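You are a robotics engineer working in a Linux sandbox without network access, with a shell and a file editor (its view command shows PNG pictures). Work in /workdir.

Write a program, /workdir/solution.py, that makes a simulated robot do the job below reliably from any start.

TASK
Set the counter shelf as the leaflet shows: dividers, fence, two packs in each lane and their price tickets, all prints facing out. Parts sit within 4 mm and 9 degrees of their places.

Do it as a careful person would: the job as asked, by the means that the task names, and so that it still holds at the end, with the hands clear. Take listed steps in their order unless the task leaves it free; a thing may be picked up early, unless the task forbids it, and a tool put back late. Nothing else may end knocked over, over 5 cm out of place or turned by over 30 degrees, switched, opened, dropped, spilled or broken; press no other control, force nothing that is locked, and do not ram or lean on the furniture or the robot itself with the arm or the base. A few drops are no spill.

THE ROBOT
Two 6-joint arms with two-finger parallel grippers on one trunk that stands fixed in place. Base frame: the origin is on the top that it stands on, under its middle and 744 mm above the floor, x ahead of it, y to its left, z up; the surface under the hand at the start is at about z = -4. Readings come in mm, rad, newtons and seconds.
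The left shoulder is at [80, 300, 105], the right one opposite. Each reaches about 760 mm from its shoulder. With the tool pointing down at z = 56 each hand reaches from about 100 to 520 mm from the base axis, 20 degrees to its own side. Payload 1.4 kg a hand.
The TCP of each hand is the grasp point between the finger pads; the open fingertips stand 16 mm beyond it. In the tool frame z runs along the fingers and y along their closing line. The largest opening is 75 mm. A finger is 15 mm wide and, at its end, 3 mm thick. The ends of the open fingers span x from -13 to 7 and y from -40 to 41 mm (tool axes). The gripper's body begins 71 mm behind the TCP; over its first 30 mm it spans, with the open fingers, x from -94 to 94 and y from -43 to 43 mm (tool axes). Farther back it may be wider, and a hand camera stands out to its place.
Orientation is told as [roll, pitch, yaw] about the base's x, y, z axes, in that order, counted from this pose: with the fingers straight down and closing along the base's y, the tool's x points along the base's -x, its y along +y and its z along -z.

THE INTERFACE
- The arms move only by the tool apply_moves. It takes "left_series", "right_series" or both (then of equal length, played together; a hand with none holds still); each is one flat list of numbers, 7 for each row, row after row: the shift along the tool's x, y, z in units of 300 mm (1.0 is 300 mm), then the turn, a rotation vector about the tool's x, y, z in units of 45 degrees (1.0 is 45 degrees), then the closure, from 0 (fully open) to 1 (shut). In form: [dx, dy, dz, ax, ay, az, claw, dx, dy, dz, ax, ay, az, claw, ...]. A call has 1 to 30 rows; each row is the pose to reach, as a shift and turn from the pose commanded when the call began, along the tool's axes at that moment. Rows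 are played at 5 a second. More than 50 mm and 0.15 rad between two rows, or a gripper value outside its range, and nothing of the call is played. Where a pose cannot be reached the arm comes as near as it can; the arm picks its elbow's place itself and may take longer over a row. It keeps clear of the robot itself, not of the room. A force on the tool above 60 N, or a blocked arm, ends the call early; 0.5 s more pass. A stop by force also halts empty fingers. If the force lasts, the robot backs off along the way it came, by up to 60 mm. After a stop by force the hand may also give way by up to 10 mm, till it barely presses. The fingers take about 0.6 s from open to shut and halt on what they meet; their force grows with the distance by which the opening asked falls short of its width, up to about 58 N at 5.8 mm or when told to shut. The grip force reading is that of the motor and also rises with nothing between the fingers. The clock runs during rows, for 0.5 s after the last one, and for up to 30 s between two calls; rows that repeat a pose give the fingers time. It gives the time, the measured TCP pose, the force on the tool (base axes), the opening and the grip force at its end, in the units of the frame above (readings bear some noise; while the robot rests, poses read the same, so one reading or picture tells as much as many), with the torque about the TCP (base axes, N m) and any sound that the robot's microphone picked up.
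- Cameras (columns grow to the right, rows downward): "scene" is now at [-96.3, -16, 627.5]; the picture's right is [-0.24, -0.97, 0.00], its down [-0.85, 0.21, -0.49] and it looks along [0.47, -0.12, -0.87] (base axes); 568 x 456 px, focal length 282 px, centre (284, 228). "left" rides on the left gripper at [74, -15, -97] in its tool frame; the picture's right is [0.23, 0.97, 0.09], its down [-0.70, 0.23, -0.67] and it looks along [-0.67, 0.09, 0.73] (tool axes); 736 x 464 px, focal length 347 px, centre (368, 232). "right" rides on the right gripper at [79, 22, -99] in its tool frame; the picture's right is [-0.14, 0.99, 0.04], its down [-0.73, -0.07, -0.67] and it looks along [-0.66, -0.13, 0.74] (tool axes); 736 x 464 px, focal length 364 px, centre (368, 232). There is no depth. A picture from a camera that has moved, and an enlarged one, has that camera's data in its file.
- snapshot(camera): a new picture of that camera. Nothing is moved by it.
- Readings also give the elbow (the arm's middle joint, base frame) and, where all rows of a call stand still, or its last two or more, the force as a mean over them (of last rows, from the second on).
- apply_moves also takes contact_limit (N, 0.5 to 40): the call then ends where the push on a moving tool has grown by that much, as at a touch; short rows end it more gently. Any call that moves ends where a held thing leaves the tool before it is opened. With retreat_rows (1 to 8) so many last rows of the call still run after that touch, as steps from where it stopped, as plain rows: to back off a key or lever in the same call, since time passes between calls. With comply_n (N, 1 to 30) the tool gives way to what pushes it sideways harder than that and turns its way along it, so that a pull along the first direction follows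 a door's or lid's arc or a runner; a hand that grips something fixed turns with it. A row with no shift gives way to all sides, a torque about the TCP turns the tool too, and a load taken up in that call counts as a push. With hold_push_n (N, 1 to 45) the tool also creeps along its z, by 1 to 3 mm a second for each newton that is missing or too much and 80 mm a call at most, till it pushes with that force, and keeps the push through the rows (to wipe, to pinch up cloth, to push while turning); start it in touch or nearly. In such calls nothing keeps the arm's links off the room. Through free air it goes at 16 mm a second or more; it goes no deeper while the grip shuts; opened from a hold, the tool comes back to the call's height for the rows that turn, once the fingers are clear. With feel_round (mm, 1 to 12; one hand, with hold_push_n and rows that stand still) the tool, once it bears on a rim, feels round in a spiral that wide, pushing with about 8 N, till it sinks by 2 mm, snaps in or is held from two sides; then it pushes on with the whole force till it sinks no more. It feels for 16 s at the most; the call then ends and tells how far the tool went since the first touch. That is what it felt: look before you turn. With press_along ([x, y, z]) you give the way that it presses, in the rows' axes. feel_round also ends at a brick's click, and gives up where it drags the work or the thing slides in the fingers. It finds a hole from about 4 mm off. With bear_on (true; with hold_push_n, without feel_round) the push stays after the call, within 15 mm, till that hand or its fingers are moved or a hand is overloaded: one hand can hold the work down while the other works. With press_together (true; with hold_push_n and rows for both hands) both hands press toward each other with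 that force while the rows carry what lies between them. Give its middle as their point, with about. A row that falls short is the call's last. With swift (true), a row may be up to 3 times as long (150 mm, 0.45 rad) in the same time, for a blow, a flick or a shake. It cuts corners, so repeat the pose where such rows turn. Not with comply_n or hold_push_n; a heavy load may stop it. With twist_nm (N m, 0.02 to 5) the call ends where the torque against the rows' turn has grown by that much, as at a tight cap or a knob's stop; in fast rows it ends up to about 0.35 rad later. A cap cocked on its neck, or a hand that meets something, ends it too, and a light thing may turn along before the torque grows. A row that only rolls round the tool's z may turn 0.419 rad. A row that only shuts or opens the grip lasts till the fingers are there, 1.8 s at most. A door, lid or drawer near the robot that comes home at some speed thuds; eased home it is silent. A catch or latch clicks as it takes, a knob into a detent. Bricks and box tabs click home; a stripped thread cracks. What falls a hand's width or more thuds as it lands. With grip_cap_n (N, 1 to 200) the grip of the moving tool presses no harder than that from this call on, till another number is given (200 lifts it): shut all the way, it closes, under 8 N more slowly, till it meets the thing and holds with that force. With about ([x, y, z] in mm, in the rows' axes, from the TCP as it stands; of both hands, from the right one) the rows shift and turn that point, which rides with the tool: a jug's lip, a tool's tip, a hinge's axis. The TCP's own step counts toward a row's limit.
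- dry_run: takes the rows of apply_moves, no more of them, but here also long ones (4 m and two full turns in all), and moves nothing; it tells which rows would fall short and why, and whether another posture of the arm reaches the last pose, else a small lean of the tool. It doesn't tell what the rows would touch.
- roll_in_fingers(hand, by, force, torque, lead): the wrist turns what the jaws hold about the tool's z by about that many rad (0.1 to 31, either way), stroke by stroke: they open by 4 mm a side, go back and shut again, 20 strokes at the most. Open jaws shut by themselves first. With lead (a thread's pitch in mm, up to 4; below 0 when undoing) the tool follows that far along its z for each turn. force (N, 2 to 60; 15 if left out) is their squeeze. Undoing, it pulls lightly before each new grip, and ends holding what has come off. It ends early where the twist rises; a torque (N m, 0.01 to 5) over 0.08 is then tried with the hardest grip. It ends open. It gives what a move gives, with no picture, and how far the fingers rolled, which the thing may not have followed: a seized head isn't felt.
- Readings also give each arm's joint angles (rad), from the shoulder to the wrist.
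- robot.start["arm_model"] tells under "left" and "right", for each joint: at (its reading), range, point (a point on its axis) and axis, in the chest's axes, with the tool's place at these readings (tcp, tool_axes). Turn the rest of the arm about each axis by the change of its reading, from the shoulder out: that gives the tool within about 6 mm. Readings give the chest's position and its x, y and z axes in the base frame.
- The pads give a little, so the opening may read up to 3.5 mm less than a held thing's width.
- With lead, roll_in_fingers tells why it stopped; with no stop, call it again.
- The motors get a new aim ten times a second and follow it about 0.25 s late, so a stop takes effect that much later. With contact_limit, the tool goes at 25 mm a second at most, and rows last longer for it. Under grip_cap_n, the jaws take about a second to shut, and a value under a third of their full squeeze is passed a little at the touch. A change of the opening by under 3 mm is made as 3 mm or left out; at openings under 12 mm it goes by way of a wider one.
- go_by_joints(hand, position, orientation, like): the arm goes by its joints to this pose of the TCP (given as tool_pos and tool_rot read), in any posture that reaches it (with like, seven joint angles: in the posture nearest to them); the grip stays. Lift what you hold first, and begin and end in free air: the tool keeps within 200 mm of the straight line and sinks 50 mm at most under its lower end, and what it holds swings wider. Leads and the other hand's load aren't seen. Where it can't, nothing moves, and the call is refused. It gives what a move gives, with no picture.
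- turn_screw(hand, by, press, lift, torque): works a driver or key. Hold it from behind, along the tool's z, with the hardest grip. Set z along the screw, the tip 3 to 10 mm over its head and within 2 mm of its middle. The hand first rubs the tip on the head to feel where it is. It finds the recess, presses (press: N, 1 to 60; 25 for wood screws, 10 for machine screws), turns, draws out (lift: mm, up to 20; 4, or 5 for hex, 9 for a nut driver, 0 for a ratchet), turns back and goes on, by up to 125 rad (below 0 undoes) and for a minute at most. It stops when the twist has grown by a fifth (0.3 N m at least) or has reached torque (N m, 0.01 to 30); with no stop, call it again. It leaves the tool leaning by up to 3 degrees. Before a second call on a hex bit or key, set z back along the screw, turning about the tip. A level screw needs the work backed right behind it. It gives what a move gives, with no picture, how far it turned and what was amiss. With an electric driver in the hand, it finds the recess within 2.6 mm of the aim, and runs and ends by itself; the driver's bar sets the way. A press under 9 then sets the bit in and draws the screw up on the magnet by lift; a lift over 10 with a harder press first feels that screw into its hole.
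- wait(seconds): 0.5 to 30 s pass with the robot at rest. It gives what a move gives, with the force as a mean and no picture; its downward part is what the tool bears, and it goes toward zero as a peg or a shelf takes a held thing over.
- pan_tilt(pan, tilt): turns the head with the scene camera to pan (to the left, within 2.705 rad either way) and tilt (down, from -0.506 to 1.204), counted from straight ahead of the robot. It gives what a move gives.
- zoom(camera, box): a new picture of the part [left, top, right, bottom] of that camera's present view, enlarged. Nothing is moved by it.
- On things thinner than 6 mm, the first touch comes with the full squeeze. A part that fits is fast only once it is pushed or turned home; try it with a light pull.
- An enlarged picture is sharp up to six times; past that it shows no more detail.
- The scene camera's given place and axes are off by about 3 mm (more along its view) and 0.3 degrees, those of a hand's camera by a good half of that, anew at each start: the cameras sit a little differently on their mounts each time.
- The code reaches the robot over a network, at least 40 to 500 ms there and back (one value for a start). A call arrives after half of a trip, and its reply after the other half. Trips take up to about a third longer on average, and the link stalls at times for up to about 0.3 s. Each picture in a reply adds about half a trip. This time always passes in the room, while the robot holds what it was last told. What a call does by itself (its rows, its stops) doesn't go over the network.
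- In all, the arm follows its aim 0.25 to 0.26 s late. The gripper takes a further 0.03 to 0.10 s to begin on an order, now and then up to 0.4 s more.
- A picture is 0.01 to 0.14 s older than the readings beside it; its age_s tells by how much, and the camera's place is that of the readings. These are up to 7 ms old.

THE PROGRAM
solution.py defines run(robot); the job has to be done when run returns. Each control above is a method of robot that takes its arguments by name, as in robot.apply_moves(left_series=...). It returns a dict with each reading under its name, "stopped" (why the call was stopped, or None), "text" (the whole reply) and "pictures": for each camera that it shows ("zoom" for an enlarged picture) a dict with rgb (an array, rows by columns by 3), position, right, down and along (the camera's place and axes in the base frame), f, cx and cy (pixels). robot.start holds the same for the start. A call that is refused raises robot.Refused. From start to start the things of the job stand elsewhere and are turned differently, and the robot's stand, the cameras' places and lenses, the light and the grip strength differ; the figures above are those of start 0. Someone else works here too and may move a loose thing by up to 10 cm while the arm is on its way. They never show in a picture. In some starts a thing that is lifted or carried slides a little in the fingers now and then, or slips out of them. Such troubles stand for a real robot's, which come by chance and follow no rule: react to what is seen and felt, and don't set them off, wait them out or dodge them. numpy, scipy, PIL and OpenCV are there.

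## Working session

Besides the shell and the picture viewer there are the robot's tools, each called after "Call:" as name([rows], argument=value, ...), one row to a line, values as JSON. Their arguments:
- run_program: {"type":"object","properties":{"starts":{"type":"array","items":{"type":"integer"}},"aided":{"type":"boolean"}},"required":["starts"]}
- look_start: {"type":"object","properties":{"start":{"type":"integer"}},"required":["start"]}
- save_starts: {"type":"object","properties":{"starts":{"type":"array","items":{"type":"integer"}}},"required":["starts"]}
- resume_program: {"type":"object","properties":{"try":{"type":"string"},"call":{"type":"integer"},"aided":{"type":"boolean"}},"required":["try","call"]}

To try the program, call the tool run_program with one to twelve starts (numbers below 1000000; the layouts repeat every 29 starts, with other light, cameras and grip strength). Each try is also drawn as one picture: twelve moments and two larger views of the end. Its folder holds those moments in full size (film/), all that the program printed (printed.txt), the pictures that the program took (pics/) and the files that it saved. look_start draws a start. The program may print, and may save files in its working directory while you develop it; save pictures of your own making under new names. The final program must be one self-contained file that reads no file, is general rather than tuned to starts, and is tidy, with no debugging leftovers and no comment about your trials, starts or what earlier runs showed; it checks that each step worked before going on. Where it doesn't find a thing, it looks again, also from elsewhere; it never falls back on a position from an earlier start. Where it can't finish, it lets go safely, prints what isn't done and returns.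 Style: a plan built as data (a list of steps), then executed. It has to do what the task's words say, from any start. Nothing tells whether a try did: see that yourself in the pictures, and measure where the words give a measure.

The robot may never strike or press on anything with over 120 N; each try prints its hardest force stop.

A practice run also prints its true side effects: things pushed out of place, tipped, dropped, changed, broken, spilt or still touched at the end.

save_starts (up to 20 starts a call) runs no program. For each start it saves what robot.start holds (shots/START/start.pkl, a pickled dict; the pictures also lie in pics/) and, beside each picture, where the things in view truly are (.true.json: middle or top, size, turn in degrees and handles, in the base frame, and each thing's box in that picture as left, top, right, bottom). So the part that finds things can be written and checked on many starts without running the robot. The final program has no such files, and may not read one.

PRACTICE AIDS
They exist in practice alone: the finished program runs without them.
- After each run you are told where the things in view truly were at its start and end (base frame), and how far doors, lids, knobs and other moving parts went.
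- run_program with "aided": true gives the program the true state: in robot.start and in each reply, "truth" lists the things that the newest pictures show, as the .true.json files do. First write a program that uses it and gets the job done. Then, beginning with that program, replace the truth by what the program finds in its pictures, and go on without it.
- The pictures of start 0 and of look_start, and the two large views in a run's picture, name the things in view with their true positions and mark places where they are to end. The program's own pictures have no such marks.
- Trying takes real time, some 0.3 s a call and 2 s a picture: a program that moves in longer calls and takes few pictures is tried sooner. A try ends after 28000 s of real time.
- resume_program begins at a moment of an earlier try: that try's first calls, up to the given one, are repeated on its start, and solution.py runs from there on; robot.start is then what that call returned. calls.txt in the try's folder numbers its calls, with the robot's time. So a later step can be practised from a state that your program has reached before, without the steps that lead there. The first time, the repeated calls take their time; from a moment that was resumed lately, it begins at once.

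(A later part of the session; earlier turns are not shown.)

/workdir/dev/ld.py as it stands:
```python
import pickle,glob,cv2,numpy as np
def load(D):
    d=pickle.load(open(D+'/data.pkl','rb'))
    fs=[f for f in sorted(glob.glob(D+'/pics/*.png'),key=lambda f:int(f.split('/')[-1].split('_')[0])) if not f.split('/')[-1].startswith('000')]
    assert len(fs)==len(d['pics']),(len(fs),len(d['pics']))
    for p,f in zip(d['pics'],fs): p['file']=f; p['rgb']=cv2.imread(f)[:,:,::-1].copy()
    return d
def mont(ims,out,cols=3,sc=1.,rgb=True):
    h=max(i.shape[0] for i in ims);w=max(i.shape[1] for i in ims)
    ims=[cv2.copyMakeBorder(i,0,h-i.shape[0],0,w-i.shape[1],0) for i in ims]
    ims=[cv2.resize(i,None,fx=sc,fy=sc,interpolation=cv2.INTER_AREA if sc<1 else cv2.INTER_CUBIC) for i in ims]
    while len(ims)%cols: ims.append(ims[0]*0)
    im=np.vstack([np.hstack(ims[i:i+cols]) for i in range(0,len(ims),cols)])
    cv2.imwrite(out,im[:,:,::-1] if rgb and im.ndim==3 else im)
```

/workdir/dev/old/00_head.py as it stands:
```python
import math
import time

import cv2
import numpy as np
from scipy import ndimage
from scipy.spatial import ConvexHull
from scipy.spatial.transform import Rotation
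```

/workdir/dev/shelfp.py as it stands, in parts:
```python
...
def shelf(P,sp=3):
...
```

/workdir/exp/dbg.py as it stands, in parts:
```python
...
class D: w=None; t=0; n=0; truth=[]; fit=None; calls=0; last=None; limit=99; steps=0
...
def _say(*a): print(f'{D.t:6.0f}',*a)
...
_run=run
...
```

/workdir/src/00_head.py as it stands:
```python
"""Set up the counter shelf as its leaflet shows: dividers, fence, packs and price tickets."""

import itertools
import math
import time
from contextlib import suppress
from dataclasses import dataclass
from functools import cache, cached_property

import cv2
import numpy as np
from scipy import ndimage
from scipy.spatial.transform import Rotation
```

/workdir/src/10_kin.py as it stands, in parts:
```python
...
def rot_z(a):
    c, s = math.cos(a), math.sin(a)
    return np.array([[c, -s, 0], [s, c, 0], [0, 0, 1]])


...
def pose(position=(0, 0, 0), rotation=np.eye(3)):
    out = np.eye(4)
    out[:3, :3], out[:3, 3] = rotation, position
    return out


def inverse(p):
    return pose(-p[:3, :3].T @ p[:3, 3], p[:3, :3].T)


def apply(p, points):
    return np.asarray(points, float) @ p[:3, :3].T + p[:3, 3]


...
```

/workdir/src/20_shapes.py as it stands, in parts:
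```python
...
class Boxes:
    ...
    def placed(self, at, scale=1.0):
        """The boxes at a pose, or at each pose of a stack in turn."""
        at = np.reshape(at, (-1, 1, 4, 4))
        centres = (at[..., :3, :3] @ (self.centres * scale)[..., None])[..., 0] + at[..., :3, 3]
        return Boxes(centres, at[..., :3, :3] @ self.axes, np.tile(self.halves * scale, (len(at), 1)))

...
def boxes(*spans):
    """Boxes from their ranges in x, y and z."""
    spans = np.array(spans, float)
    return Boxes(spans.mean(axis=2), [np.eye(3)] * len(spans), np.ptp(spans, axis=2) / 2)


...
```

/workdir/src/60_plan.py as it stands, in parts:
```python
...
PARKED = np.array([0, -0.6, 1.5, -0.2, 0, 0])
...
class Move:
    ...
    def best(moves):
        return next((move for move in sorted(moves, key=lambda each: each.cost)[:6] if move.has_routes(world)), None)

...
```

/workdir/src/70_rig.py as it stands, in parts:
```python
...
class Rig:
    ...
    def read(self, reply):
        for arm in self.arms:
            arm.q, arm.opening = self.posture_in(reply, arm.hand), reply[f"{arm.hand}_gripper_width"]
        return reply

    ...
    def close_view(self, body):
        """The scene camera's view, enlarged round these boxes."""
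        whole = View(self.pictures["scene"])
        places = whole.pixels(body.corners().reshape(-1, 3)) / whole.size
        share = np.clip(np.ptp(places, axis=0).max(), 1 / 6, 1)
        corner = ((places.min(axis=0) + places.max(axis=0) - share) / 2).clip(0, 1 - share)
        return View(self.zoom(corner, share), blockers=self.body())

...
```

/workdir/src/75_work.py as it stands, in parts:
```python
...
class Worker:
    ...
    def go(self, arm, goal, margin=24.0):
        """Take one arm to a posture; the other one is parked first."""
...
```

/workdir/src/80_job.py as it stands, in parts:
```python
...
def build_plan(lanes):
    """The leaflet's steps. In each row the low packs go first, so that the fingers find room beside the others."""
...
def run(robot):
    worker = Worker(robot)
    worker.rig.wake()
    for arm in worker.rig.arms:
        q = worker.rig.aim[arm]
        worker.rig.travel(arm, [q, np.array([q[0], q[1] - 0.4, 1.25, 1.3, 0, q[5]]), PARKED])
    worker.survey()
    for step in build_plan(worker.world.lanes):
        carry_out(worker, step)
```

```bash
cd /workdir && cat src/30_vision.py src/45_world.py; cat exp/dbg.py; cat dev/mkd.sh
```

```text
# ---------------------------------------------------------------------------
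# Pictures, and fitting shapes to their edges
# ---------------------------------------------------------------------------

DIRECTIONS = 12


def camera_pose(picture):
    axes = np.column_stack([picture["right"], picture["down"], picture["along"]])
    return pose(picture["position"], Rotation.from_matrix(axes).as_matrix())


class View:
    """A picture with its camera, and the parts of the robot that stand in its way."""

    def __init__(self, picture, at=None, blockers=Boxes()):
        self.at = camera_pose(picture) if at is None else at
        self.rgb = np.ascontiguousarray(picture["rgb"], dtype=np.uint8)
        self.f = float(picture["f"])
        self.centre = np.array([picture["cx"], picture["cy"]]) - 0.5
        self.size = np.array(self.rgb.shape[1::-1])
        self.blockers = blockers
        self.white = np.full(3, 150.0)

    @property
    def eye(self):
        return self.at[:3, 3]

    def move_to(self, at):
        self.at, self.blockers = at, self.blockers.placed(at @ inverse(self.at))

    def local(self, points):
        return (points - self.eye) @ self.at[:3, :3]

    def pixels(self, points):
        local = self.local(np.asarray(points, float))
        return self.centre + self.f * local[..., :2] / np.maximum(local[..., 2:], 1.0)

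    def shows(self, points, border=0):
        pixels = self.pixels(points)
        inside = np.all((pixels >= border) & (pixels <= self.size - 1 - border), axis=-1)
        return inside & (self.local(points)[..., 2] > 20)

    def sees(self, points, blockers=Boxes(), border=0):
        return self.shows(points, border) & ~(self.blockers + blockers).hide(self.eye, points).any(axis=1)

    def flow(self, points):
        """How each point's pixel changes as the point moves: N x 2 x 3."""
        local = self.local(points)
        axes = self.at[:3, :3].T
        slope = (local[:, :2] / local[:, 2:])[:, :, None]
        return (axes[None, :2] - slope * axes[2]) * (self.f / local[:, 2])[:, None, None]

    def rays(self, pixels):
        flat = (np.asarray(pixels, float) - self.centre) / self.f
        return np.concatenate([flat, np.ones_like(flat[..., :1])], axis=-1) @ self.at[:3, :3].T

    def at_height(self, pixels, z):
        rays = self.rays(pixels)
        return self.eye + rays * (z - self.eye[2]) / rays[..., 2:]

    def sample(self, pixels):
        """The picture's colours at a 2-d array of pixel places."""
        return cv2.remap(self.rgb, pixels.astype(np.float32), None, cv2.INTER_LINEAR,
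                         borderMode=cv2.BORDER_REPLICATE).astype(np.float32)

    def balance(self, points):
        """Take the colour seen at most of these points as white."""
        if len(points) > 20:
            self.white = np.median(self.sample(self.pixels(points)[None])[0], axis=0) + 1

    def tint(self, points):
        """Hue (degrees, -60 to 300), saturation and brightness at these points."""
        if not len(points):
            return np.zeros((3, 0))
        pixels = self.pixels(points).reshape(len(points), -1, 2)
        rgb = sum(self.sample(pixels + 0.5 * corner[1:]) for corner in SIGNS[:4]) / (4 * self.white)
        hue, saturation, brightness = cv2.split(cv2.cvtColor(rgb.astype(np.float32), cv2.COLOR_RGB2HSV))
        return np.reshape([(hue + 60) % 360 - 60, saturation, brightness], (3, *points.shape[:-1]))

    @cached_property
    def edge_maps(self):
        """For each edge direction, each pixel's distance (quarter pixels) from an edge that runs so."""
        xx = yy = xy = 0
        for channel in cv2.split(self.rgb):
            smooth = np.log(cv2.GaussianBlur(channel.astype(np.float32), (0, 0), 1.0) + 25)
            dx, dy = cv2.Sobel(smooth, cv2.CV_32F, 1, 0), cv2.Sobel(smooth, cv2.CV_32F, 0, 1)
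            xx, yy, xy = xx + dx * dx, yy + dy * dy, xy + dx * dy
        angle, strength = 0.5 * np.arctan2(2 * xy, xx - yy), np.sqrt((xx + yy) / 3) * 1000
        floor = max(60.0, 2.2 * float(np.median(strength[::3, ::3])))
        rows, columns = np.nonzero(cv2.Canny((strength * np.cos(angle)).astype(np.int16),
                                             (strength * np.sin(angle)).astype(np.int16),
                                             floor, 1.5 * floor, L2gradient=True))
        maps = np.ones((DIRECTIONS, *angle.shape), np.uint8)
        for k, layer in enumerate(maps):
            layer[rows, columns] = np.cos(2 * (angle[rows, columns] - k * math.pi / DIRECTIONS)) < 0.8
            layer[:] = np.minimum(4 * cv2.distanceTransform(layer, cv2.DIST_L2, 3).clip(0, 64) + 0.5, 255)
        return maps

    def nearness(self, pixels, tangents, reach):
        """How near (0 to 1) each pixel is to an edge along its tangent; 0 outside the picture."""
        kind = np.rint(np.arctan2(tangents[..., 0], -tangents[..., 1]) * DIRECTIONS / math.pi).astype(int)
        index = np.rint(pixels).astype(int)
        column, row = np.clip(index[..., 0], 0, self.size[0] - 1), np.clip(index[..., 1], 0, self.size[1] - 1)
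        near = np.maximum(0.0, 1 - (self.edge_maps[kind % DIRECTIONS, row, column] / (4.0 * reach)) ** 2)
        return near * (column == index[..., 0]) * (row == index[..., 1])

    def edge_offsets(self, points, directions, bright, reach):
        """Across each edge point: the normal, and the offset and clarity of the nearest clear edge."""
        flow = self.flow(points)
        tangents = unit(np.einsum("nij,nj->ni", flow, directions))
        normals = tangents[:, ::-1] * [1, -1]
        side = np.sign(np.einsum("ni,nij,nj->n", normals, flow, bright))
        steps = np.arange(-2 * math.ceil(reach) - 4, 2 * math.ceil(reach) + 5) / 2
        line = self.pixels(points)[:, None] + normals[:, None] * steps[:, None]
        profile = sum(self.sample(line + tangents[:, None] * along) for along in (-2, -1, 0, 1, 2)) / 5
        slope = ndimage.gaussian_filter1d(profile, 1.4, axis=1, order=1, mode="nearest") * 2
        slope /= profile.mean(axis=(1, 2), keepdims=True) + 25
        strength = np.where(side[:, None] == 0, np.sqrt((slope ** 2).mean(axis=2)),
                            slope.mean(axis=2) * side[:, None])
        middle, before, after = strength[:, 3:-3], strength[:, 2:-4], strength[:, 4:-2]
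        peak = (middle > before) & (middle >= after) & (middle > 0.008)
        merit = peak * middle / (np.abs(middle) + 0.03) * np.exp(-(steps[3:-3] / reach) ** 2)
        rows, best = np.arange(len(points)), merit.argmax(axis=1)
        a, b, c = before[rows, best], middle[rows, best], after[rows, best]
        offsets = steps[3:-3][best] + 0.25 * (a - c) / np.minimum(a - 2 * b + c, -1e-9)
        found = merit[rows, best] > 0
        clarity = found * b * b / (b * b + 0.018 ** 2)
        return np.einsum("ni,nij->nj", normals, flow), offsets * found, clarity


def freedom(shift=(0, 0, 0), turn=(0, 0, 0), size=0.0, axes=np.eye(3)):
    """The expected errors of a pose, as columns of (shift, turn, growth)."""
    columns = np.zeros((7, 7))
    columns[:3, :3], columns[3:6, 3:6], columns[6, 6] = axes * shift, axes * turn, size
    return columns[:, columns.any(axis=0)]


def point_motion(points, pivot):
    """How points move with a shift, a turn and a growth about the pivot: N x 3 x 7."""
    arm = points - pivot
    out = np.zeros((len(points), 3, 7))
    out[:, :, :3] = np.eye(3)
    out[:, :, 3:6] = np.cross(np.eye(3), arm[:, None]).transpose(0, 2, 1)
    out[:, :, 6] = arm
    return out


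class Fit:
    """The pose of a shape that best explains the edges in some views.

    It may differ from the guess by a mix of the columns of `loose`, about `pivot`.
    """

    def __init__(self, views, shape, guess, scale, loose, pivot=None, blockers=Boxes()):
        self.views, self.shape, self.blockers = views, shape, blockers
        self.guess, self.guessed_scale, self.loose = guess, scale, loose
        self.pivot = guess[:3, 3] if pivot is None else pivot
        self.mix = np.zeros(loose.shape[1])
        self.information = np.zeros((7, 7))
        self.support = self.seen = 0.0

    @property
    def change(self):
        return self.loose @ self.mix

    @property
    def scale(self):
        return self.guessed_scale * (1 + self.change[6])

    @property
    def at(self):
        change = self.change
        turn = rot_of(change[3:6])
        arm = (1 + change[6]) * turn @ (self.guess[:3, 3] - self.pivot)
        return pose(self.pivot + change[:3] + arm, turn @ self.guess[:3, :3])

    def edges(self, view):
        rows = self.shape.in_sight(view, self.at, self.scale, self.blockers)
        return rows[:, :3], rows[:, 3:6], rows[:, 6:9]

    def refine(self, reaches=(4, 3, 2, 2)):
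        for reach in reaches:
            slopes, offsets, clarity = [np.zeros((0, 7))], [[]], [[]]
            for view in self.views:
                points, directions, bright = self.edges(view)
                if len(points):
                    across, offset, clear = view.edge_offsets(points, directions, bright, reach)
                    slopes.append(np.einsum("ni,nij->nj", across, point_motion(points, self.pivot + self.change[:3])))
                    offsets.append(offset)
                    clarity.append(clear)
            slopes, offsets, clarity = np.vstack(slopes), np.concatenate(offsets), np.concatenate(clarity)
            rates, step = slopes @ self.loose, np.zeros_like(self.mix)
            trust = 1 / (0.3 + 0.004 * len(offsets))
            for width in (0.6 * reach, 0.4 * reach, 0.3 * reach):
                weights = trust * clarity / (1 + ((offsets - rates @ step) / width) ** 2) ** 2
                step = np.linalg.solve(rates.T @ (rates * weights[:, None]) + np.eye(len(step)),
                                       rates.T @ (weights * offsets) - self.mix)
            self.mix = self.mix + step
            self.information = slopes.T @ (slopes * weights[:, None])
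            self.seen = len(offsets)
            self.support = float(np.sum(clarity * np.exp(-((offsets - rates @ step) / 1.2) ** 2))) / max(self.seen, 12)
        return self

    def search(self, tries=1500, rivals=3):
        """Find the pose from far off: breed random mixes on the edge maps, and refine the best."""
        random = np.random.default_rng(0)
        parts = []
        for view in self.views:
            points, directions, _ = self.edges(view)
            some = random.permutation(len(points))[:240 // len(self.views)]
            if len(some):
                flow = view.flow(points[some])
                parts.append((view, view.pixels(points[some]), np.einsum("nij,nj->ni", flow, directions[some]),
                              (flow @ point_motion(points[some], self.pivot) @ self.loose).reshape(2 * len(some), -1)))
        if not parts:
            return self
        rates = np.vstack([part[3] for part in parts])
        gains, ways = np.linalg.eigh(rates.T @ rates * 2 / len(rates))
        gains = np.sqrt(np.maximum(gains, 1e-9))
        mixes = random.normal(size=(tries, len(gains))) * 1.2
        mixes[0] = 0
        reach = max(4.0, 0.35 * gains.max())
        while True:
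            merit = sum(view.nearness(pixels + (mixes @ rate.T).reshape(len(mixes), -1, 2), tangents, reach).sum(axis=1)
                        for view, pixels, tangents, rate in parts) * 2 / len(rates)
            mixes = mixes[np.argsort(0.002 * (mixes ** 2).sum(axis=1) - merit)]
            done = reach <= 2.5
            mixes = mixes[apart(mixes @ ways * gains, 3.0 if done else 0.6 * reach, rivals if done else 16)]
            if done:
                break
            brood = random.normal(size=(tries // 32, *mixes.shape)) * np.minimum(0.35 * reach / gains, 0.6) @ ways.T
            mixes = np.vstack([mixes, *(mixes + brood)])
            reach = max(2.5, 0.7 * reach)
        start, results = self.mix, []
        for mix in mixes:
            self.mix = start + mix
            self.refine((3, 2))
            results.append((self.support - 0.002 * self.mix @ self.mix, self.mix))
        self.mix = max(results, key=lambda result: result[0])[1]
        return self.refine((2, 2))


def apart(points, distance, count):
    """The numbers of the first points that keep this distance from those before them."""
    left, chosen = np.arange(len(points)), []
    while len(left) and len(chosen) < count:
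        chosen.append(left[0])
        left = left[np.linalg.norm(points[left] - points[left[0]], axis=1) > distance]
    return chosen


# ---------------------------------------------------------------------------
# What is known of the table
# ---------------------------------------------------------------------------

HALF_TURN = pose(rotation=rot_z(math.pi))
# The least merit of a find, and how far from the shelf it is looked for.
SOUGHT = {"pack": (0.6, 700), "sign": (0.3, 800), "fence": (0.45, 500), "divider": (0.55, 480), "ticket": (0.55, 500)}
CLUTTER_CELLS, CLUTTER_HEIGHT = 10, 45.0


class World:
    def __init__(self):
        self.shelf, self.leaflet, self.sign, self.lanes = Thing("shelf"), Thing("leaflet"), Thing("sign"), None
        self.parts = [Thing("divider") for _ in range(3)] + [Thing("fence")]
        self.parts += [Thing(kind, colour) for kind in ("pack", "pack", "ticket") for colour in COLOURS]
        self.walls = self.clutter = Boxes()
        self.bare, self.taken, self.racks = (np.zeros(GRID.shape[:2], bool) for _ in range(3))

    @property
    def known(self):
        return [thing for thing in (self.shelf, self.leaflet, self.sign, *self.parts) if thing.at is not None]

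    @property
    def missing(self):
        return [part for part in self.parts if part.at is None]

    @property
    def loose_plates(self):
        return [part for part in self.parts if part.kind != "pack" and part.at is not None and part.seat is None]

    def scenery(self):
        """All known things as one shape."""
        rows, count = [], 0
        for thing in self.known:
            rows.append(thing.shape.placed_rows(thing.at, thing.scale))
            rows[-1][:, 12] += count * (rows[-1][:, 12] >= 0)
            count += len(thing.shape.body)
        return Shape(bodies(self.known), np.vstack(rows))

    def balance(self, view):
        """Set the view's white by the table."""
        points = level(TABLE, 10)[10:32, 25:80].reshape(-1, 3)
        view.balance(points[view.sees(points, bodies(self.parts))])
        return view

    def move_shelf(self, at):
        self.shelf.at = at
        for part in self.parts:
            if part.seat is not None:
                part.at = at @ part.seat

    def in_shelf(self, part):
        return bool(np.all(np.abs(apply(inverse(self.shelf.at), part.at[:3, 3])[:2]) < self.shelf.half[:2]))

    def free_poses(self, part):
        """Poses in which the part can stand on bare table, each with the space that is left round it."""
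        free = ndimage.binary_closing(self.bare, iterations=2) & ~self.taken
        space = CELL * ndimage.distance_transform_edt(free & ~shadow(bodies(self.known, [part]) + self.clutter, TABLE))
        spots, out = GRID[::8, ::8][space[::8, ::8] > 10], []
        outline = np.array([(x, y, 0) for x in np.linspace(-1, 1, 9) for y in (-1, 1)]) * part.half
        for turn in map(rot_z, np.arange(12) * math.pi / 6):
            cells = (spots[:, None] + (outline @ turn.T)[:, :2] - GRID[0, 0]) / CELL
            left = ndimage.map_coordinates(space, cells.transpose(2, 0, 1), order=0).min(axis=1)
            good, left, chosen = spots[left > 10], left[left > 10], set()
            stretch = [np.abs(np.linalg.norm(good - base[:2], axis=1) - 300) for base in ARM_BASE.values()]
            for awkward in (*stretch, np.maximum(*stretch)):
                order = np.argsort(awkward / 100 + 25 / left)
                chosen.update(order[apart(good[order], 60, 8)])
            out += [(pose((*good[k], TABLE + part.half[2]), turn), left[k]) for k in chosen]
        return out

    def take_in_fixtures(self, view, overview):
        """Find the shelf, the leaflet and the walls, as far as they are not known."""
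        if self.shelf.at is None:
            fit = find_shelf(view, self.shelf, (self.shelf.scale,) if self.lanes else (0.93, 0.97, 1.01, 1.05, 1.09))
            if fit:
                self.move_shelf(fit.at)
                for thing in (self.shelf, self.sign, *self.parts):
                    thing.scale = fit.scale
        if self.shelf.at is not None and not self.lanes:
            leaflet, self.lanes = find_leaflet(view, overview, self.shelf)
            if leaflet:
                self.leaflet = leaflet
                self.walls = find_walls(overview, leaflet, bodies(self.known))

    def take_in_parts(self, view):
        """Find in this view what is missing, and note which way the parts face and where the table is bare."""
        for kind, (least, radius) in SOUGHT.items():
            region = ~shadow(self.walls, TABLE) & (np.linalg.norm(GRID - self.shelf.at[:2, 3], axis=-1) < radius)
            self.seek(view, kind, least, region)
            fellows = [plate for plate in self.loose_plates if plate.kind == kind]
            self.seek(view, kind, least, shadow(bodies(fellows).grown(90), TABLE) if fellows else region)
        self.note_facing(view)
        self.note_table(view)

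    def seek(self, view, kind, least, region):
        wanted = [each for each in (self.sign, *self.parts) if each.kind == kind and each.at is None]
        foot = TABLE + RACK_FLOOR * self.shelf.scale * (kind != "pack")
        finds = [(*find, colour) for colour, thing in {each.colour: each for each in wanted}.items()
                 for find in find_parts(view, thing, foot, self.known, region)]
        for merit, hue, at, colour in sorted(finds, key=lambda find: -find[0]):
            thing = next((each for each in wanted if each.colour == colour and each.at is None), None)
            if thing and merit > least and self.could_be(thing, at, hue):
                for plate in self.loose_plates if kind == "pack" else ():
                    if plate.body().clearance(thing.body(at), 9)[0] < 1:
                        plate.at = plate.hue = None
                thing.at, thing.hue, thing.front = at, hue, 0.0
                thing.merit = merit

    def could_be(self, thing, at, hue):
        """Whether there is room for the thing here, and its hue goes with those of its kind."""
        for other in self.parts:
            if thing.colour and other.kind == thing.kind and other.hue is not None:
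                order = np.sign(COLOURS.index(thing.colour) - COLOURS.index(other.colour))
                if order * (hue - other.hue) < 6 if order else abs(hue - other.hue) > 9:
                    return False
        others = bodies(self.known, self.loose_plates if thing.kind == "pack" else ())
        return thing.body(at).clearance(others + self.walls, 9)[0] > (4 if thing.kind == "divider" else -4)

    def note_facing(self, view, parts=None):
        for part in parts or self.parts:
            if part.kind != "divider" and part.at is not None and part.seat is None:
                part.front += front_evidence(view, part, part.at, bodies(self.known, [part]))
                if part.front < 0:
                    part.at, part.front = part.at @ HALF_TURN, -part.front

    def note_table(self, view):
        points = level(TABLE + 10)
        hidden = shadow(bodies(self.known).grown(6) + view.blockers, TABLE + 10, view.eye)
        seen = view.shows(points) & ~hidden & ~shadow(self.walls.grown(25), TABLE) & (GRID[..., 0] > 40)
        seen &= np.linalg.norm(GRID - view.eye[:2], axis=-1) < 1.6 * view.eye[2]
        _, saturation, brightness = view.tint(points)
        self.taken |= seen & ndimage.binary_opening((saturation > 0.3) | (brightness < 0.3))
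        self.bare |= seen & (saturation < 0.2) & (ndimage.morphological_gradient(brightness, 2) < 0.1)
        self.bare |= shadow(bodies(part for part in self.parts if part.kind == "pack").grown(8), TABLE)
        self.racks |= shadow(bodies(self.loose_plates).grown(60), TABLE)
        tiles = [mask.reshape(-1, CLUTTER_CELLS, mask.shape[1] // CLUTTER_CELLS, CLUTTER_CELLS).mean(axis=(1, 3))
                 for mask in (self.taken, self.racks)]
        side = CELL * CLUTTER_CELLS
        self.clutter = joined(boxes([(x, x + side), (y, y + side), (TABLE, TABLE + height)]) for (x, y), height in zip(
            GRID[::CLUTTER_CELLS, ::CLUTTER_CELLS][tiles[0] > 0.1],
            np.where(tiles[1] > 0, RACK_TOP * self.shelf.scale, CLUTTER_HEIGHT)[tiles[0] > 0.1]))


# ---- debug layer (not in the final file)
import pickle, traceback
np.set_printoptions(precision=1, suppress=True, linewidth=220)
class D: w=None; t=0; n=0; truth=[]; fit=None; calls=0; last=None; limit=99; steps=0
def _wrap(cls,name,after):
    f=getattr(cls,name)
    def g(self,*a,**k):
        try: r=f(self,*a,**k)
        except Setback: after(self,'FAIL',*a,**k); raise
        after(self,r,*a,**k); return r
    setattr(cls,name,g)
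def _p6(T): return np.r_[T[:3,3],np.degrees(vector_of(T[:3,:3]))]
def _say(*a): print(f'{D.t:6.0f}',*a)
def _shot(fit,tag):
    D.n+=1
    for k,v in enumerate(fit.views):
        im=v.rgb.copy(); P,W,B=fit.edges(v)
        if len(P):
            _,o,c=v.edge_offsets(P,W,B,2); g=c*np.exp(-(o/1.2)**2)>.4
            for u,ok in zip(v.pixels(P),g): cv2.circle(im,tuple(map(int,u*16)),12,(0,255,0) if ok else (255,0,255),-1,cv2.LINE_AA,4)
        cv2.imwrite(f'f{D.n:03d}{tag}{k}.jpg',im[:,:,::-1],[1,80])
    return f'#{D.n} s{fit.support:.2f}/{fit.seen}'
def _set(s,r,*a,**k): D.fit=s
_wrap(Fit,'refine',_set)
def _read(s,r,*a): D.t=r['time']; D.last=r
_wrap(Rig,'read',_read)
def _init(s,r,*a): D.w=s
_wrap(Worker,'__init__',_init)
_wrap(Arm,'locate',lambda s,r,*a:_say('  locate',s.hand[0],r,_shot(D.fit,'loc') if not r or s.sightings<6 else f's{D.fit.support:.2f}/{D.fit.seen}',D.fit.change[:6]*[1,1,1,57,57,57]))
_wrap(Worker,'look_at_shelf',lambda s,r,*a:_say('  shelf',_shot(D.fit,'sh'),D.fit.change[:6]*[1,1,1,57,57,57]))
_wrap(Worker,'watch_shelf',lambda s,r,*a:(r[1]>.7 or D.fit.support<.65) and _say('  watch',_shot(D.fit,'w'),round(r[1],1)))
_wrap(Worker,'refit',lambda s,r,p,*a,**k:_say('  refit',p,r,_shot(D.fit,'re'),D.fit.change[:6]*[1,1,1,57,57,57],f'front {p.front:.1f}'))
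def _hold(s,r,*a,**k):
    m=s.move; T=m.arm.tool(m.arm.q)@s.held
    _say('  hold',_shot(D.fit,'ho'),_p6(s.held@m.grip.tool),'foot-target',_p6(inverse(m.target.at@pose(-UP*m.part.half[2]))@T@pose(-UP*m.part.half[2])),'F',D.last[m.arm.hand+'_force'])
_wrap(Worker,'check_hold',_hold)
_wrap(Rig,'glide',lambda s,r,arm,P:_say('  glide',len(P),'off',(arm.tool(arm.q)-arm.tool(P[-1]))[:3,3],'trim',s.trim[arm]*1000))
_wrap(Rig,'open_to',lambda s,r,arm,o,*a:_say('  open',round(o,1),arm.opening,D.last[arm.hand+'_grasp_force']))
_wrap(Worker,'survey',lambda s,r,*a:_say('survey missing',[str(p) for p in s.world.missing]))
_wrap(Worker,'search',lambda s,r,*a:_say('search missing',[str(p) for p in s.world.missing]))
_choose=choose_move
def choose_move(world,arms,parts,*a,**k):
    m=_choose(world,arms,parts,*a,**k); D.n+=1
    pickle.dump(_plain((world,arms,parts,a)),open(f'state{D.n:03d}.pkl','wb')) if m is None else 0
    _say('MOVE',parts[0],m and (m.arm.hand,'shelf' if m.target.in_shelf else 'relay',round(m.cost,1),m.source.at[:2,3].round().tolist(),m.target.at[:2,3].round().tolist(),'z',m.grip.tool[:3,2].round(2).tolist(),'y',m.grip.tool[:3,1].round().tolist()))
    return m
def _plain(o):
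    if isinstance(o,(World,Arm,Thing,Boxes,Shape)): return {'__c':type(o).__name__,'__id':id(o),**{k:_plain(v) for k,v in vars(o).items()}}
    if isinstance(o,(list,tuple)): return [_plain(v) for v in o]
    return o
_carry=carry_out
class _Stop(BaseException): pass
def carry_out(worker,step):
    if D.steps>=D.limit: raise _Stop
    D.steps+=1; r=_carry(worker,step); _say('STEP',step.kind,step.colour,r); return r
_run=run
def run(robot):
    try: _run(robot)
    except _Stop: pass
    except Exception: traceback.print_exc(file=__import__('sys').stdout)
    for a in D.w.rig.arms: print(a.hand,a.errors*np.repeat([1000,1,1000,1,1000],[8,3,3,3,3]))
    print('cpu',time.process_time())
#!/bin/bash
cd /workdir; cat src/*.py exp/dbg.py > solution.py; echo "D.limit=${1:-99}" >> solution.py; python -c "import solution"
```

```bash
cd /workdir && cat src/40_survey.py; ls; ls dev; cat dev/m.py; ls -d */ runs/* 2>/dev/null | tail -8
```

```text
# ---------------------------------------------------------------------------
# Telling things in a picture
# ---------------------------------------------------------------------------
# The world's frame is the scene camera's, scaled so that the table lies at TABLE.
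# Each arm finds out through its own camera how that frame lies to its joints.

TABLE = -4.0
CELL = 2.0
GRID = np.stack(np.meshgrid(np.arange(-160, 800, CELL), np.arange(-1040, 840, CELL), indexing="ij"), axis=-1)
# Lowest hue, highest hue and least saturation.
HUES = {"red": (-18, 15.5, 0.45), "orange": (15.5, 35.5, 0.5), "yellow": (35.5, 62, 0.5),
        "blue": (198, 236, 0.38), "green": (95, 175, 0.33)}
# Strips of a face (start, end, width; in half sizes) that are printed on the front and plain on the back.
PRINTED_STRIPS = {"pack": [((-0.6, z), (0.6, z), (0, 0.14)) for z in (0.72, -0.07)],
                  "ticket": [((-0.6, z), (0.6, z), (0, 0.15)) for z in (0.65, 0.5)],
                  "fence": [((x, 0.05), (x, 0.9), (0.1, 0)) for x in (-0.7, 0.6)]}


def level(z, every=1):
    """The grid's points at this height."""
    return np.insert(GRID[::every, ::every], 2, z, axis=-1)


def has_colour(tint, colour, slack=0.0):
    low, high, saturation = HUES[colour]
    return (tint[0] > low - slack) & (tint[0] < high + slack) & (tint[1] > saturation - 0.015 * slack) & (tint[2] > 0.1)


def paint(view, thing, at, blockers, slack=0.0):
    """How well (0 to 1) the view shows the part's colour at this pose, and the hue that it has there."""
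    low = {"pack": -0.85, "fence": -0.2}.get(thing.kind, 0.7)
    lattice = itertools.product(np.linspace(-0.88, 0.88, 12), (-0.8, 0, 0.8) if thing.kind == "pack" else (0,),
                                np.linspace(low, 0.95, 5))
    points = apply(at, np.array(list(lattice)) * thing.half)
    tint = view.tint(points[view.sees(points, blockers)])
    if thing.kind == "divider":
        return np.sum((tint[1] < 0.22 + 0.015 * slack) & (tint[2] > 0.3)) / max(tint.shape[1], 12), 0.0
    hues = tint[0, has_colour(tint, thing.colour or "green", slack + 4 * (thing.kind == "pack"))]
    return min(1.0, 2 * len(hues) / max(tint.shape[1], 12)), float(np.median(hues)) if len(hues) else 0.0


def front_evidence(view, thing, at, blockers):
    """Above 0 if the part's front is where this pose has it, below 0 if its back is there."""
    eye = apply(inverse(at), view.eye)
    side, pixels_per_mm = np.sign(eye[1]), view.f * abs(eye[1]) / (eye @ eye)
    ink = 0.0
    for start, end, width in PRINTED_STRIPS[thing.kind]:
        strip = np.linspace(start, end, 40) + np.linspace((0, 0), width, 4)[:, None]
        points = apply(at, np.insert(strip, 1, side, axis=-1) * thing.half)
        if abs(unit(eye)[1]) > 0.2 and view.sees(points.reshape(-1, 3), blockers.grown(1.0)).all():
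            rgb = view.sample(view.pixels(points))
            detail = np.std(rgb - ndimage.gaussian_filter1d(rgb, 4, axis=1)) / (rgb.mean() + 10)
            ink += np.clip(math.log(detail / 0.035 + 1e-3), -1, 1)
    return float(-side * min(pixels_per_mm, 2.0) * ink)


def shadow(body, z, eye=UP * 1e6):
    """The cells of the level z that the eye has in line with these boxes."""
    mask = np.zeros(GRID.shape[:2], np.uint8)
    for corners in body.corners():
        rays = corners - eye
        cells = (eye + rays * (z - eye[2]) / np.minimum(rays[:, 2:], -10.0))[:, :2] - GRID[0, 0]
        cv2.fillConvexPoly(mask, cv2.convexHull(np.rint(cells[:, ::-1] / CELL).astype(np.int32)), 1)
    return mask > 0


def sweep(view, rows, top, z, mask, count, period=math.pi):
    """The likeliest places and turns at height z of a body with these edge rows, its points `top` on the mask."""
    middle, size = top.mean(axis=0), np.ptp(top[:, :2], axis=0) / 2
    fill = np.ones((2 * int(size.min() / CELL / 2) + 3,) * 2)
    cells = np.argwhere(cv2.morphologyEx(mask.astype(np.uint8), cv2.MORPH_CLOSE, fill))
    rows = rows[np.random.default_rng(0).permutation(len(rows))[:120]]
    padded = np.pad(mask, 80)
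    places = (cells + 80) @ (padded.shape[1], 1)
    found = []
    for yaw in np.arange(0, period, 2.5 / size.max()):
        turn = rot_z(yaw)
        steps = np.rint(((top - middle) @ turn.T)[:, :2] / CELL).astype(int) @ (padded.shape[1], 1)
        cover = padded.ravel()[places[:, None] + steps].mean(axis=1)
        spots = np.insert(GRID[0, 0] + CELL * cells[cover > 0.55] - (turn @ middle)[:2], 2, z, axis=1)
        cover = cover[cover > 0.55]
        for some, kept in ((rows[:36], 150), (rows, 60)):
            points = spots[:, None] + some[:, :3] @ turn.T
            pixels = view.pixels(points)
            merit = cover * view.nearness(pixels, view.pixels(points + some[:, 3:6] @ turn.T) - pixels, 3.5).mean(axis=1)
            best = np.argsort(-merit)[:kept]
            spots, cover, merit = spots[best], cover[best], merit[best]
        found.append(np.column_stack([spots, np.full(len(spots), yaw), merit]))
    found = np.vstack(found)
    found = found[np.argsort(-found[:, 4])]
    phase = found[:, 3] * 2 * math.pi / period
    marks = np.column_stack([found[:, :2], 0.4 * size.max() * np.cos(phase), 0.4 * size.max() * np.sin(phase)])
    return [pose(each[:3], rot_z(each[3])) for each in found[apart(marks, 10.0, count)]]


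def best_fit(view, shape, guesses, loose):
    """The best of the fits from these poses and scales, searched once more from where it ended."""
    fit = max((Fit([view], shape, at, scale, loose).search(700, 2) for at, scale in guesses),
              key=lambda each: each.support, default=None)
    return fit and Fit([view], shape, fit.at, fit.scale, 0.4 * loose).search(700, 2)


def find_shelf(view, shelf, scales):
    """The fit of the shelf, found by the green band of its header."""
    guesses = []
    for scale in scales:
        points = level(TABLE + (SHELF_TOP - 2) * scale)
        mask = ndimage.binary_dilation(has_colour(view.tint(points), "green") & view.shows(points))
        top = np.array([(x, 66.8, SHELF_TOP) for x in np.linspace(-135, 135, 16)]) * scale
        rows = shelf.shape.rows[:, :6] * np.repeat([scale, 1], 3)
        guesses += [(at, scale) for at in sweep(view, rows, top, TABLE, mask, 3, 2 * math.pi)]
    fit = best_fit(view, shelf.shape, guesses, freedom((4, 4, 0), (0, 0, 0.02), 0.02 * (len(scales) > 1)))
    return fit if fit and fit.support > 0.6 else None


def find_leaflet(view, overview, shelf):
    """The leaflet behind the shelf, and the lanes' colours from left to right as its fourth picture has them."""
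    leaflet, upright = Thing("leaflet"), rot_z(-math.pi / 2) @ rot_x(-LEAFLET_LEAN)
    guesses = [(pose(shelf.at[:3, 3] + (x, y, 1), upright), 1.0) for x in (130, 230) for y in range(-280, 281, 70)]
    rough = best_fit(overview, leaflet.shape, guesses, freedom((35, 30, 0), (0, 0, 0.13), 0.04))
    fit = Fit([view], leaflet.shape, rough.at, rough.scale, freedom((4, 4, 2), (0.01,) * 3, 0.01),
              blockers=shelf.body()).search()
    leaflet.at, leaflet.scale = fit.at, fit.scale
    patches = np.array([[(x + a, 0, z + b) for a in range(-5, 6) for b in range(-4, 5)]
                        for x, z in ((127, 214), (145.5, 213), (164, 209), (183, 207))])
    hues, saturations, _ = np.median(view.tint(apply(fit.at, fit.scale * patches)), axis=2)
    if fit.support < 0.6 or saturations.min() < 0.15 or np.diff(np.sort(hues)).min() < 8:
        return None, None
    return leaflet, [COLOURS[rank] for rank in np.argsort(np.argsort(hues))]


def find_walls(view, leaflet, blockers):
    """Walls along the table's far and right edges: the clearest long lines behind and beside the leaflet."""
    best = (0.0,)
    for yaw in yaw_of(leaflet.at) + np.arange(-0.16, 0.161, 0.01):
        frame, merit, edges = pose(leaflet.at[:3, 3], rot_z(yaw)), 0.0, []
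        for axis, across, along in ((0, np.arange(380, 800, 4), np.arange(-500, 100, 15)),
                                    (1, np.arange(60, 400, 4), np.arange(-600, 550, 15))):
            flat = np.stack(np.meshgrid(across, along, indexing="ij")[::1 - 2 * axis], axis=-1)
            points = apply(frame, np.insert(flat, 2, 0, axis=-1))
            seen = view.sees(points.reshape(-1, 3), blockers).reshape(flat.shape[:2])
            shade = np.log(view.sample(view.pixels(points)) + 10)
            steps = np.minimum(np.linalg.norm(shade[3:] - shade[:-3], axis=2), 0.2) * (seen[3:] & seen[:-3])
            merit += steps.mean(axis=1).max()
            edges.append(across[steps.mean(axis=1).argmax()] + 6)
        best = max(best, (merit, *edges, frame), key=lambda each: each[0])
    _, right, far, frame = best
    return boxes([(right, right + 500), (-2000, 2000), (-100, 1500)],
                 [(-2000, 2000), (far, far + 500), (-100, 1500)]).placed(frame)


def find_parts(view, thing, foot, known, region):
    """The merits, hues and poses of parts like this one that stand at the height `foot` in this region."""
    half, blockers = thing.half, bodies(known)
    z = foot + 2 * half[2]
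    points = level(z)
    tint = view.tint(points)
    rows = thing.shape.rows[:, :6] * np.repeat([thing.scale, 1], 3)
    if thing.kind == "divider":
        mask = (tint[1] < 0.2) & (tint[2] > 0.7) & (tint[2] > ndimage.uniform_filter(tint[2], 7) + 0.04)
    else:
        mask = has_colour(tint, thing.colour or "green", 4 * (thing.kind == "pack"))
        mask &= tint[2] > 0.45 * (thing.kind == "ticket")
    mask &= view.shows(points) & region
    if thing.kind == "pack":
        taller = blockers[blockers.corners()[:, :, 2].max(axis=1) > z + 20]
        mask |= shadow(taller, z, view.eye) & ndimage.maximum_filter(ndimage.minimum_filter(mask, 3), 11)
    else:
        bulky = [other for other in known if other.kind not in ("divider", "fence", "ticket")]
        mask = ndimage.binary_dilation(mask)
        mask &= (thing.kind == "fence") | ~shadow(bodies(bulky).grown(2) + view.blockers, z, view.eye)
        rows = rows[rows[:, 2] > -0.2 * half[2]]
    top = np.array([(x, y, 0) for x in np.sin(np.linspace(-1.3, 1.3, 10)) for y in (-1, 1)]) * (half - 3).clip(0)
    loose, out = freedom((3, 3, 0.5), (0, 0, 2 / half[0])), []
    for at in sweep(view, rows, top, foot + half[2], mask & ~shadow(blockers.grown(3), z), 24):
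        fit = Fit([view], thing.shape, at, thing.scale, loose, blockers=blockers).refine((4, 3, 3))
        if fit.support * paint(view, thing, fit.at, blockers)[0] > 0.3:
            fit = max(fit, Fit([view], thing.shape, fit.at, thing.scale, 2 * loose, blockers=blockers).search(320, 2),
                      key=lambda each: each.support)
            share, hue = paint(view, thing, fit.at, blockers)
            out.append((fit.support * share * min(1.0, 0.55 + fit.seen / len(thing.shape.rows)), hue, fit.at))
    return out
dev
exp
pics
runs
shots
solution.py
src
start0
v
a3.py
armerr.py
ba.py
cache
d1.py
fit0.pkl
fit1.pkl
ld.py
lib.py
m.py
mk.sh
mkd.sh
mm.py
mont.py
n1.py
o1.py
o2.py
o3.py
o4.py
o5.py
o6.py
old
p1.py
p2.py
par.sh
s1.py
s2.py
s3.py
s4.py
s5.py
s6.py
s7.py
s8.py
shelfp.py
sv.py
tr.py
truth.pkl
w1.py
w2.py
w3.py
import sys,glob; sys.path.insert(0,'/workdir/dev')
from ld import *
D=glob.glob('/workdir/runs/'+sys.argv[1])[0]; cols=int(sys.argv[2]); sc=float(sys.argv[3])
fs=[f for n in sys.argv[4:] for f in sorted(glob.glob(f'{D}/f{int(n):03d}*.jpg' if n.isdigit() else f'{D}/{n}'))]
ims=[cv2.imread(f) for f in fs]
for i,f in zip(ims,fs): cv2.putText(i,f.split('/')[-1],(4,18),0,.6,(0,0,255),2)
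mont(ims,'/workdir/v/a.png',cols,sc,False)
runs/016_start27
runs/016_start28
runs/017_start16
runs/018_start16
shots/
src/
start0/
v/
```

```bash
cd /workdir && ls runs/018_start16 | head -50; cat runs/018_start16/printed.txt | tail -60; python - <<'E'
import json,glob
f=sorted(glob.glob('/workdir/shots/16/*/*.true.json')+glob.glob('/workdir/shots/16/*.true.json'))
print(f)
d=json.load(open(f[-1]))
print(json.dumps(d)[:2500])
E
```

```text
calls.txt
f002loc0.jpg
f003loc0.jpg
f004loc0.jpg
f005loc0.jpg
f006loc0.jpg
f008re0.jpg
f009re0.jpg
f010sh0.jpg
f011ho0.jpg
f012sh0.jpg
f013ho0.jpg
f014sh0.jpg
f015ho0.jpg
f016sh0.jpg
f017ho0.jpg
f018sh0.jpg
f019ho0.jpg
f020sh0.jpg
f021ho0.jpg
f022sh0.jpg
f023re0.jpg
film
film.png
pics
printed.txt
solution.py
    13 survey missing []
    13 MOVE divider ('left', 'shelf', np.float64(0.7), [304.0, 298.0], [378.0, 106.0], 'z', [-0.59, -0.0, -0.81], 'y', [-0.0, -1.0, -0.0])
    32   locate l True #2 s0.76/2318 [-0.   3.5 -0.8  0.8  1.5 -1.1]
    36   locate l True #3 s0.70/1581 [-5.4 -0.3 -1.5 -0.3  0.  -0. ]
    43   locate l True #4 s0.72/944 [0.4 0.3 1.1 0.2 0.  0.2]
    47   locate l True #5 s0.83/1517 [ 1.2 -1.5  3.1 -0.4  0.   0.1]
    50   locate l True #6 s0.77/1243 [ 1.6  0.6  3.2 -0.5  0.1  0.2]
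    50 MOVE divider ('left', 'shelf', np.float64(0.7), [304.0, 298.0], [378.0, 106.0], 'z', [-0.59, -0.0, -0.81], 'y', [-0.0, -1.0, -0.0])
    60   open 12.9 13.5 0.0
    60   locate l True s0.65/1902 [-0.   0.2  0.6  0.5 -0.  -0.1]
    60   refit divider True #8 s0.78/123 [-1.1  0.3  0.1 -0.1  0.1  0.1] front 0.0
    63   glide 3 off [-0.9  0.5 -0.8] trim [0. 0. 0. 0. 0. 0.]
    67   glide 9 off [-0.1 -0.1  0.8] trim [-1.1 -0.4 -0.5 -1.2 -0.4 -0.7]
    67   locate l True s0.64/1350 [-1.  -0.4  0.2  0.3  0.1 -0.1]
    67   refit divider True #9 s0.68/100 [-0.8  0.2  0.7 -0.2  0.   0.1] front 0.0
    69   open 0 2.9 33.9
    73   glide 6 off [-1.  -0.4 -1.4] trim [-1.1 -0.4 -0.5 -1.2 -0.4 -0.7]
    77   locate l True s0.68/1153 [-0.7 -0.3  0.2  0.2 -0.3  0.1]
    77   shelf #10 s0.82/372 [ 0.1  0.5 -0.2 -0.2  0.1 -0.1]
    77   hold #11 s0.74/66 [ 1.7 -0.1  0.6  0.1  0.3  0.1] foot-target [27.3  0.  40.5  0.3 -1.1 -0.7] F [-1.5, 1.2, 0.6]
    82   glide 8 off [-2. -0. -1.] trim [-1.1 -0.4 -0.5 -1.2 -0.4 -0.7]
    82   locate l True s0.66/935 [ 0.3  2.4 -0.2  0.3 -0.   0.4]
    82   shelf #12 s0.80/253 [ 0.2  0.4 -0.3 -0.1  0.1 -0.1]
    82   hold #13 s0.83/66 [ 1.6 -0.1  0.5  0.2  0.4  0.1] foot-target [ 3.3  1.4 29.2  0.1 -0.1 -0.6] F [0.2, 0.4, -0.9]
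    85   glide 1 off [-0.8 -0.4 -0.3] trim [ 0.6  0.9 -3.6 -1.3 -0.1 -0.8]
    85   locate l True s0.66/920 [ 0.6  0.9  0.5  0.2 -0.1  0.3]
    85   shelf #14 s0.79/238 [ 0.2  0.4 -0.2 -0.2  0.  -0.1]
    85   hold #15 s0.83/66 [ 1.5 -0.1  0.5  0.2  0.5  0.1] foot-target [ 0.9 -0.8 28.9 -0.2 -0.4 -0.2] F [-0.5, 0.2, 0.0]
    88   glide 1 off [-1.5 -1.1 -0.6] trim [ 0.8  1.4 -4.3 -1.4  2.  -0.2]
    88   locate l True s0.66/920 [-0.1 -0.8  0.6  0.1 -0.2  0.1]
    88   shelf #16 s0.79/236 [ 0.1  0.4 -0.2 -0.2  0.  -0.1]
    88   hold #17 s0.86/66 [ 1.5 -0.1  0.5  0.2  0.6  0.1] foot-target [ 1.  -0.8 29.3 -0.3 -0.5 -0.1] F [-1.2, 0.3, 0.2]
    91   glide 1 off [-0.5  1.1 -0.7] trim [ 2.1  0.2 -2.7 -4.8  4.6 -0.1]
    91   locate l True s0.66/920 [ 0.2  0.1  0.5  0.1 -0.1  0.1]
    91   shelf #18 s0.79/237 [ 0.1  0.4 -0.2 -0.1  0.  -0.1]
    91   hold #19 s0.86/66 [ 1.4 -0.1  0.5  0.2  0.6  0.2] foot-target [ 0.9 -0.8 29.2 -0.3 -0.5 -0.1] F [-1.0, 0.8, 0.5]
    96   glide 12 off [-0.8 -0.3  1.1] trim [ 0.1 -1.5 -0.7 -8.9  7.6  1.6]
    96   locate l True s0.68/904 [ 0.   0.4  0.2  0.  -0.1  0.1]
    96   shelf #20 s0.74/389 [-0.   0.3 -0.1 -0.2  0.1 -0.1]
    96   hold #21 s0.89/53 [ 1.3 -0.1  0.6  0.2  0.6  0.2] foot-target [ 0.6  0.3  1.4  0.1 -0.2 -0.3] F [-0.7, -0.5, 1.4]
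    97   open 10.5 10.9 0.1
   102   glide 14 off [1.5 0.1 0.3] trim [ 0.1 -1.5 -0.7 -8.9  7.6  1.6]
   102   locate l True s0.66/1027 [-0.4  0.4 -0.4  0.2 -0.2  0.1]
   102   shelf #22 s0.81/187 [-0.1 -0.  -0.  -0.2  0.  -0.2]
   102   refit divider True #23 s0.94/105 [ 0.2  0.1  0.4 -0.2 -0.1 -0. ] front 0.0
   102 STEP divider None True
left [ -1.7  -2.9  -1.  -16.6  13.1  13.9   4.3   0.9  -3.1  -1.   -3.4   0.7  -6.3   8.    0.9   0.3  -1.1   3.3  -0.5  -1.2]
right [0. 0. 0. 0. 0. 0. 0. 0. 0. 0. 0. 0. 0. 0. 0. 0. 0. 0. 0. 0.]
cpu 19.786076805
['/workdir/shots/16/pics/000_left.true.json', '/workdir/shots/16/pics/000_right.true.json', '/workdir/shots/16/pics/000_scene.true.json']
{"time_s": 0.0, "things": [{"name": "counter shelf", "centre": [373.0, 41.0, 59.0], "size": [266.0, 128.0, 119.0], "yaw": -71.0, "tilt": 0, "foot_top_z": [0.0, 119.0], "box": [226, 169, 335, 253]}, {"name": "shelf divider", "centre": [330.0, 353.0, 27.0], "size": [4.0, 78.0, 43.0], "yaw": -102.0, "tilt": 0, "foot_top_z": [6.0, 48.0], "box": [157, 211, 176, 241]}, {"name": "shelf divider", "centre": [334.0, 324.0, 27.0], "size": [4.0, 78.0, 43.0], "yaw": -111.0, "tilt": 0, "foot_top_z": [6.0, 48.0], "box": [166, 211, 189, 240]}, {"name": "shelf divider", "centre": [300.0, 299.0, 27.0], "size": [4.0, 78.0, 43.0], "yaw": -111.0, "tilt": 0, "foot_top_z": [5.0, 48.0], "box": [172, 221, 194, 251]}, {"name": "front fence", "centre": [234.0, 75.0, 21.0], "size": [251.0, 4.0, 32.0], "yaw": -102.0, "tilt": 0, "foot_top_z": [6.0, 37.0], "box": [217, 248, 315, 278]}, {"name": "tape pack", "centre": [183.0, 117.0, 36.0], "size": [48.0, 35.0, 72.0], "yaw": -103.0, "tilt": 0, "foot_top_z": [0.0, 72.0], "box": [230, 262, 258, 293]}, {"name": "tape pack", "centre": [248.0, -285.0, 36.0], "size": [48.0, 35.0,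 72.0], "yaw": -173.0, "tilt": 0, "foot_top_z": [0.0, 72.0], "box": [398, 246, 429, 278]}, {"name": "red price ticket", "centre": [194.0, -144.0, 21.0], "size": [43.0, 4.0, 32.0], "yaw": -102.0, "tilt": 0, "foot_top_z": [6.0, 37.0], "box": [345, 277, 366, 288]}, {"name": "crayon box", "centre": [353.0, -272.0, 44.0], "size": [48.0, 35.0, 87.0], "yaw": 49.0, "tilt": 0, "foot_top_z": [0.0, 87.0], "box": [384, 206, 418, 243]}, {"name": "crayon box", "centre": [237.0, 396.0, 44.0], "size": [48.0, 35.0, 87.0], "yaw": 72.0, "tilt": 0, "foot_top_z": [0.0, 87.0], "box": [139, 238, 155, 266]}, {"name": "yellow price ticket", "centre": [197.0, -228.0, 21.0], "size": [43.0, 4.0, 32.0], "yaw": -87.0, "tilt": 0, "foot_top_z": [6.0, 37.0], "box": [380, 280, 402, 287]}, {"name": "chalk box", "centre": [447.0, 289.0, 40.0], "size": [48.0, 35.0, 80.0], "yaw": 168.0, "tilt": 0, "foot_top_z": [0.0, 80.0], "box": [186, 175, 211, 207]}, {"name": "chalk box", "centre": [296.0, -165.0, 40.0], "size": [48.0, 35.0, 80.0], "yaw": 60.0, "tilt": 0, "foot_top_z": [0.0, 80.0], "box": [347, 225, 377, 260]}, {"name": "blue price ticket", "centre": [225.0, -142.0, 21.0], "size": [43.0, 4.0, 32.0], "yaw": -85.0, "tilt": 0, "foot_top_z": [6.0, 37.0], "box": [343, 267, 363, 274]}, {"name": "glue stick pack", "centre": [423.0, 408.0, 42.0], "size": [48.0, 35.0, 84.0], "yaw": 95.0, "tilt": 0, "foot_top_z": 
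```

```bash
cd /workdir && python - <<'E'
s=open('exp/dbg.py').read()
s=s.replace("""def _say(*a): print(f'{D.t:6.0f}',*a)""","""def _say(*a):
    with open('log.txt','a') as f: _print(f'{D.t:6.0f} c{D.calls}',*a,file=f)
_print=print
def print(*a,**k): _say('PRINT',*a)
_KIND={'shelf divider':'divider','front fence':'fence','tape pack':'red pack','crayon box':'yellow pack','chalk box':'blue pack','glue stick pack':'orange pack'}
class _Spy:
    def __init__(s,r): s._r=r; s.start=r.start; s.Refused=r.Refused
    def __getattr__(s,n):
        f=getattr(s._r,n)
        def g(*a,**k):
            D.calls+=1; r=f(*a,**k)
            if r.get('truth'):
                D.truth=r['truth']
                with open('truth.txt','a') as o: _print(D.calls,__import__('json').dumps(r['truth']),file=o)
            if r.get('stopped'): _say('STOPPED',r['stopped'])
            for line in r.get('text','').splitlines():
                if any(w in line.lower() for w in ('sound','thud','click','heard')): _say('SOUND',line[:200])
            return r
        return g
def _judge(robot):
    seen=[]
    w=D.w.world; rig=D.w.rig
    for part in ([(-150,0),(-70,70),(0,100)],[(0,150),(-70,70),(0,100)],[(-160,160),(-80,80),(0,130)]):
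        rig.close_view(boxes(part).placed(w.shelf.at,w.shelf.scale)); t=D.truth
        for x in (t['things'] if isinstance(t,dict) else t):
            if not any(x['name']==y['name'] and np.allclose(x.get('centre',0),y.get('centre',0),atol=2) for y in seen): seen.append(x)
    sh=[x for x in seen if x['name']=='counter shelf']
    if not sh: return
    sh=sh[0]; k=sh['size'][0]/285.6; S=pose((*sh['centre'][:2],sh['foot_top_z'][0]),rot_z(math.radians(sh['yaw']))); out=[]; good=0
    for st in build_plan(w.lanes):
        name=(st.colour+' ' if st.colour else '')+st.kind; best=None
        for x in seen:
            if _KIND.get(x['name'],x['name'].replace(' price',''))==name:
                d=apply(inverse(S),x['centre'])-np.array([st.x*k,st.y*k,15*k+x['size'][2]/2]); a=(x['yaw']-sh['yaw']+180)%360-180
                if st.kind=='divider': a=(a+90)%180-90
                if best is None or np.linalg.norm(d)<np.linalg.norm(best[0]): best=(d,a,x['tilt'])
        ok=best is not None and np.linalg.norm(best[0])<3.6 and abs(best[1])<8 and best[2]<8; good+=ok
        _say('JUDGE',name,best,ok)
        if not ok: out.append(f'{name} {best and (best[0].round(1).tolist(),*best[1:])}')
    _print('judge',good,out[:5])""")
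s=s[:s.index("def run(robot):\n    try")]+'''def run(robot):
    spy=_Spy(robot)
    try: _run(spy)
    except _Stop: pass
    except Exception: traceback.print_exc(file=__import__('sys').stdout,limit=-3); _say(traceback.format_exc())
    for a in D.w.rig.arms: _say(a.hand,a.errors*np.repeat([1000,1,1000,1,1000],[8,3,3,3,3]))
    _print('cpu',round(time.process_time()),'calls',D.calls)
    if D.truth:
        _judge(robot); robot.pan_tilt(pan=2.6,tilt=-.5)
'''
s=s.replace("import pickle, traceback","import pickle, traceback, time")
open('exp/dbg.py','w').write(s)
s=open('src/80_job.py').read()
s+='''    for arm in worker.rig.arms:
        worker.go(arm, PARKED)
'''
open('src/80_job.py','w').write(s)
E
sed -i '/^import time$/d' src/00_head.py; dev/mkd.sh
```

```text
(no output)
```

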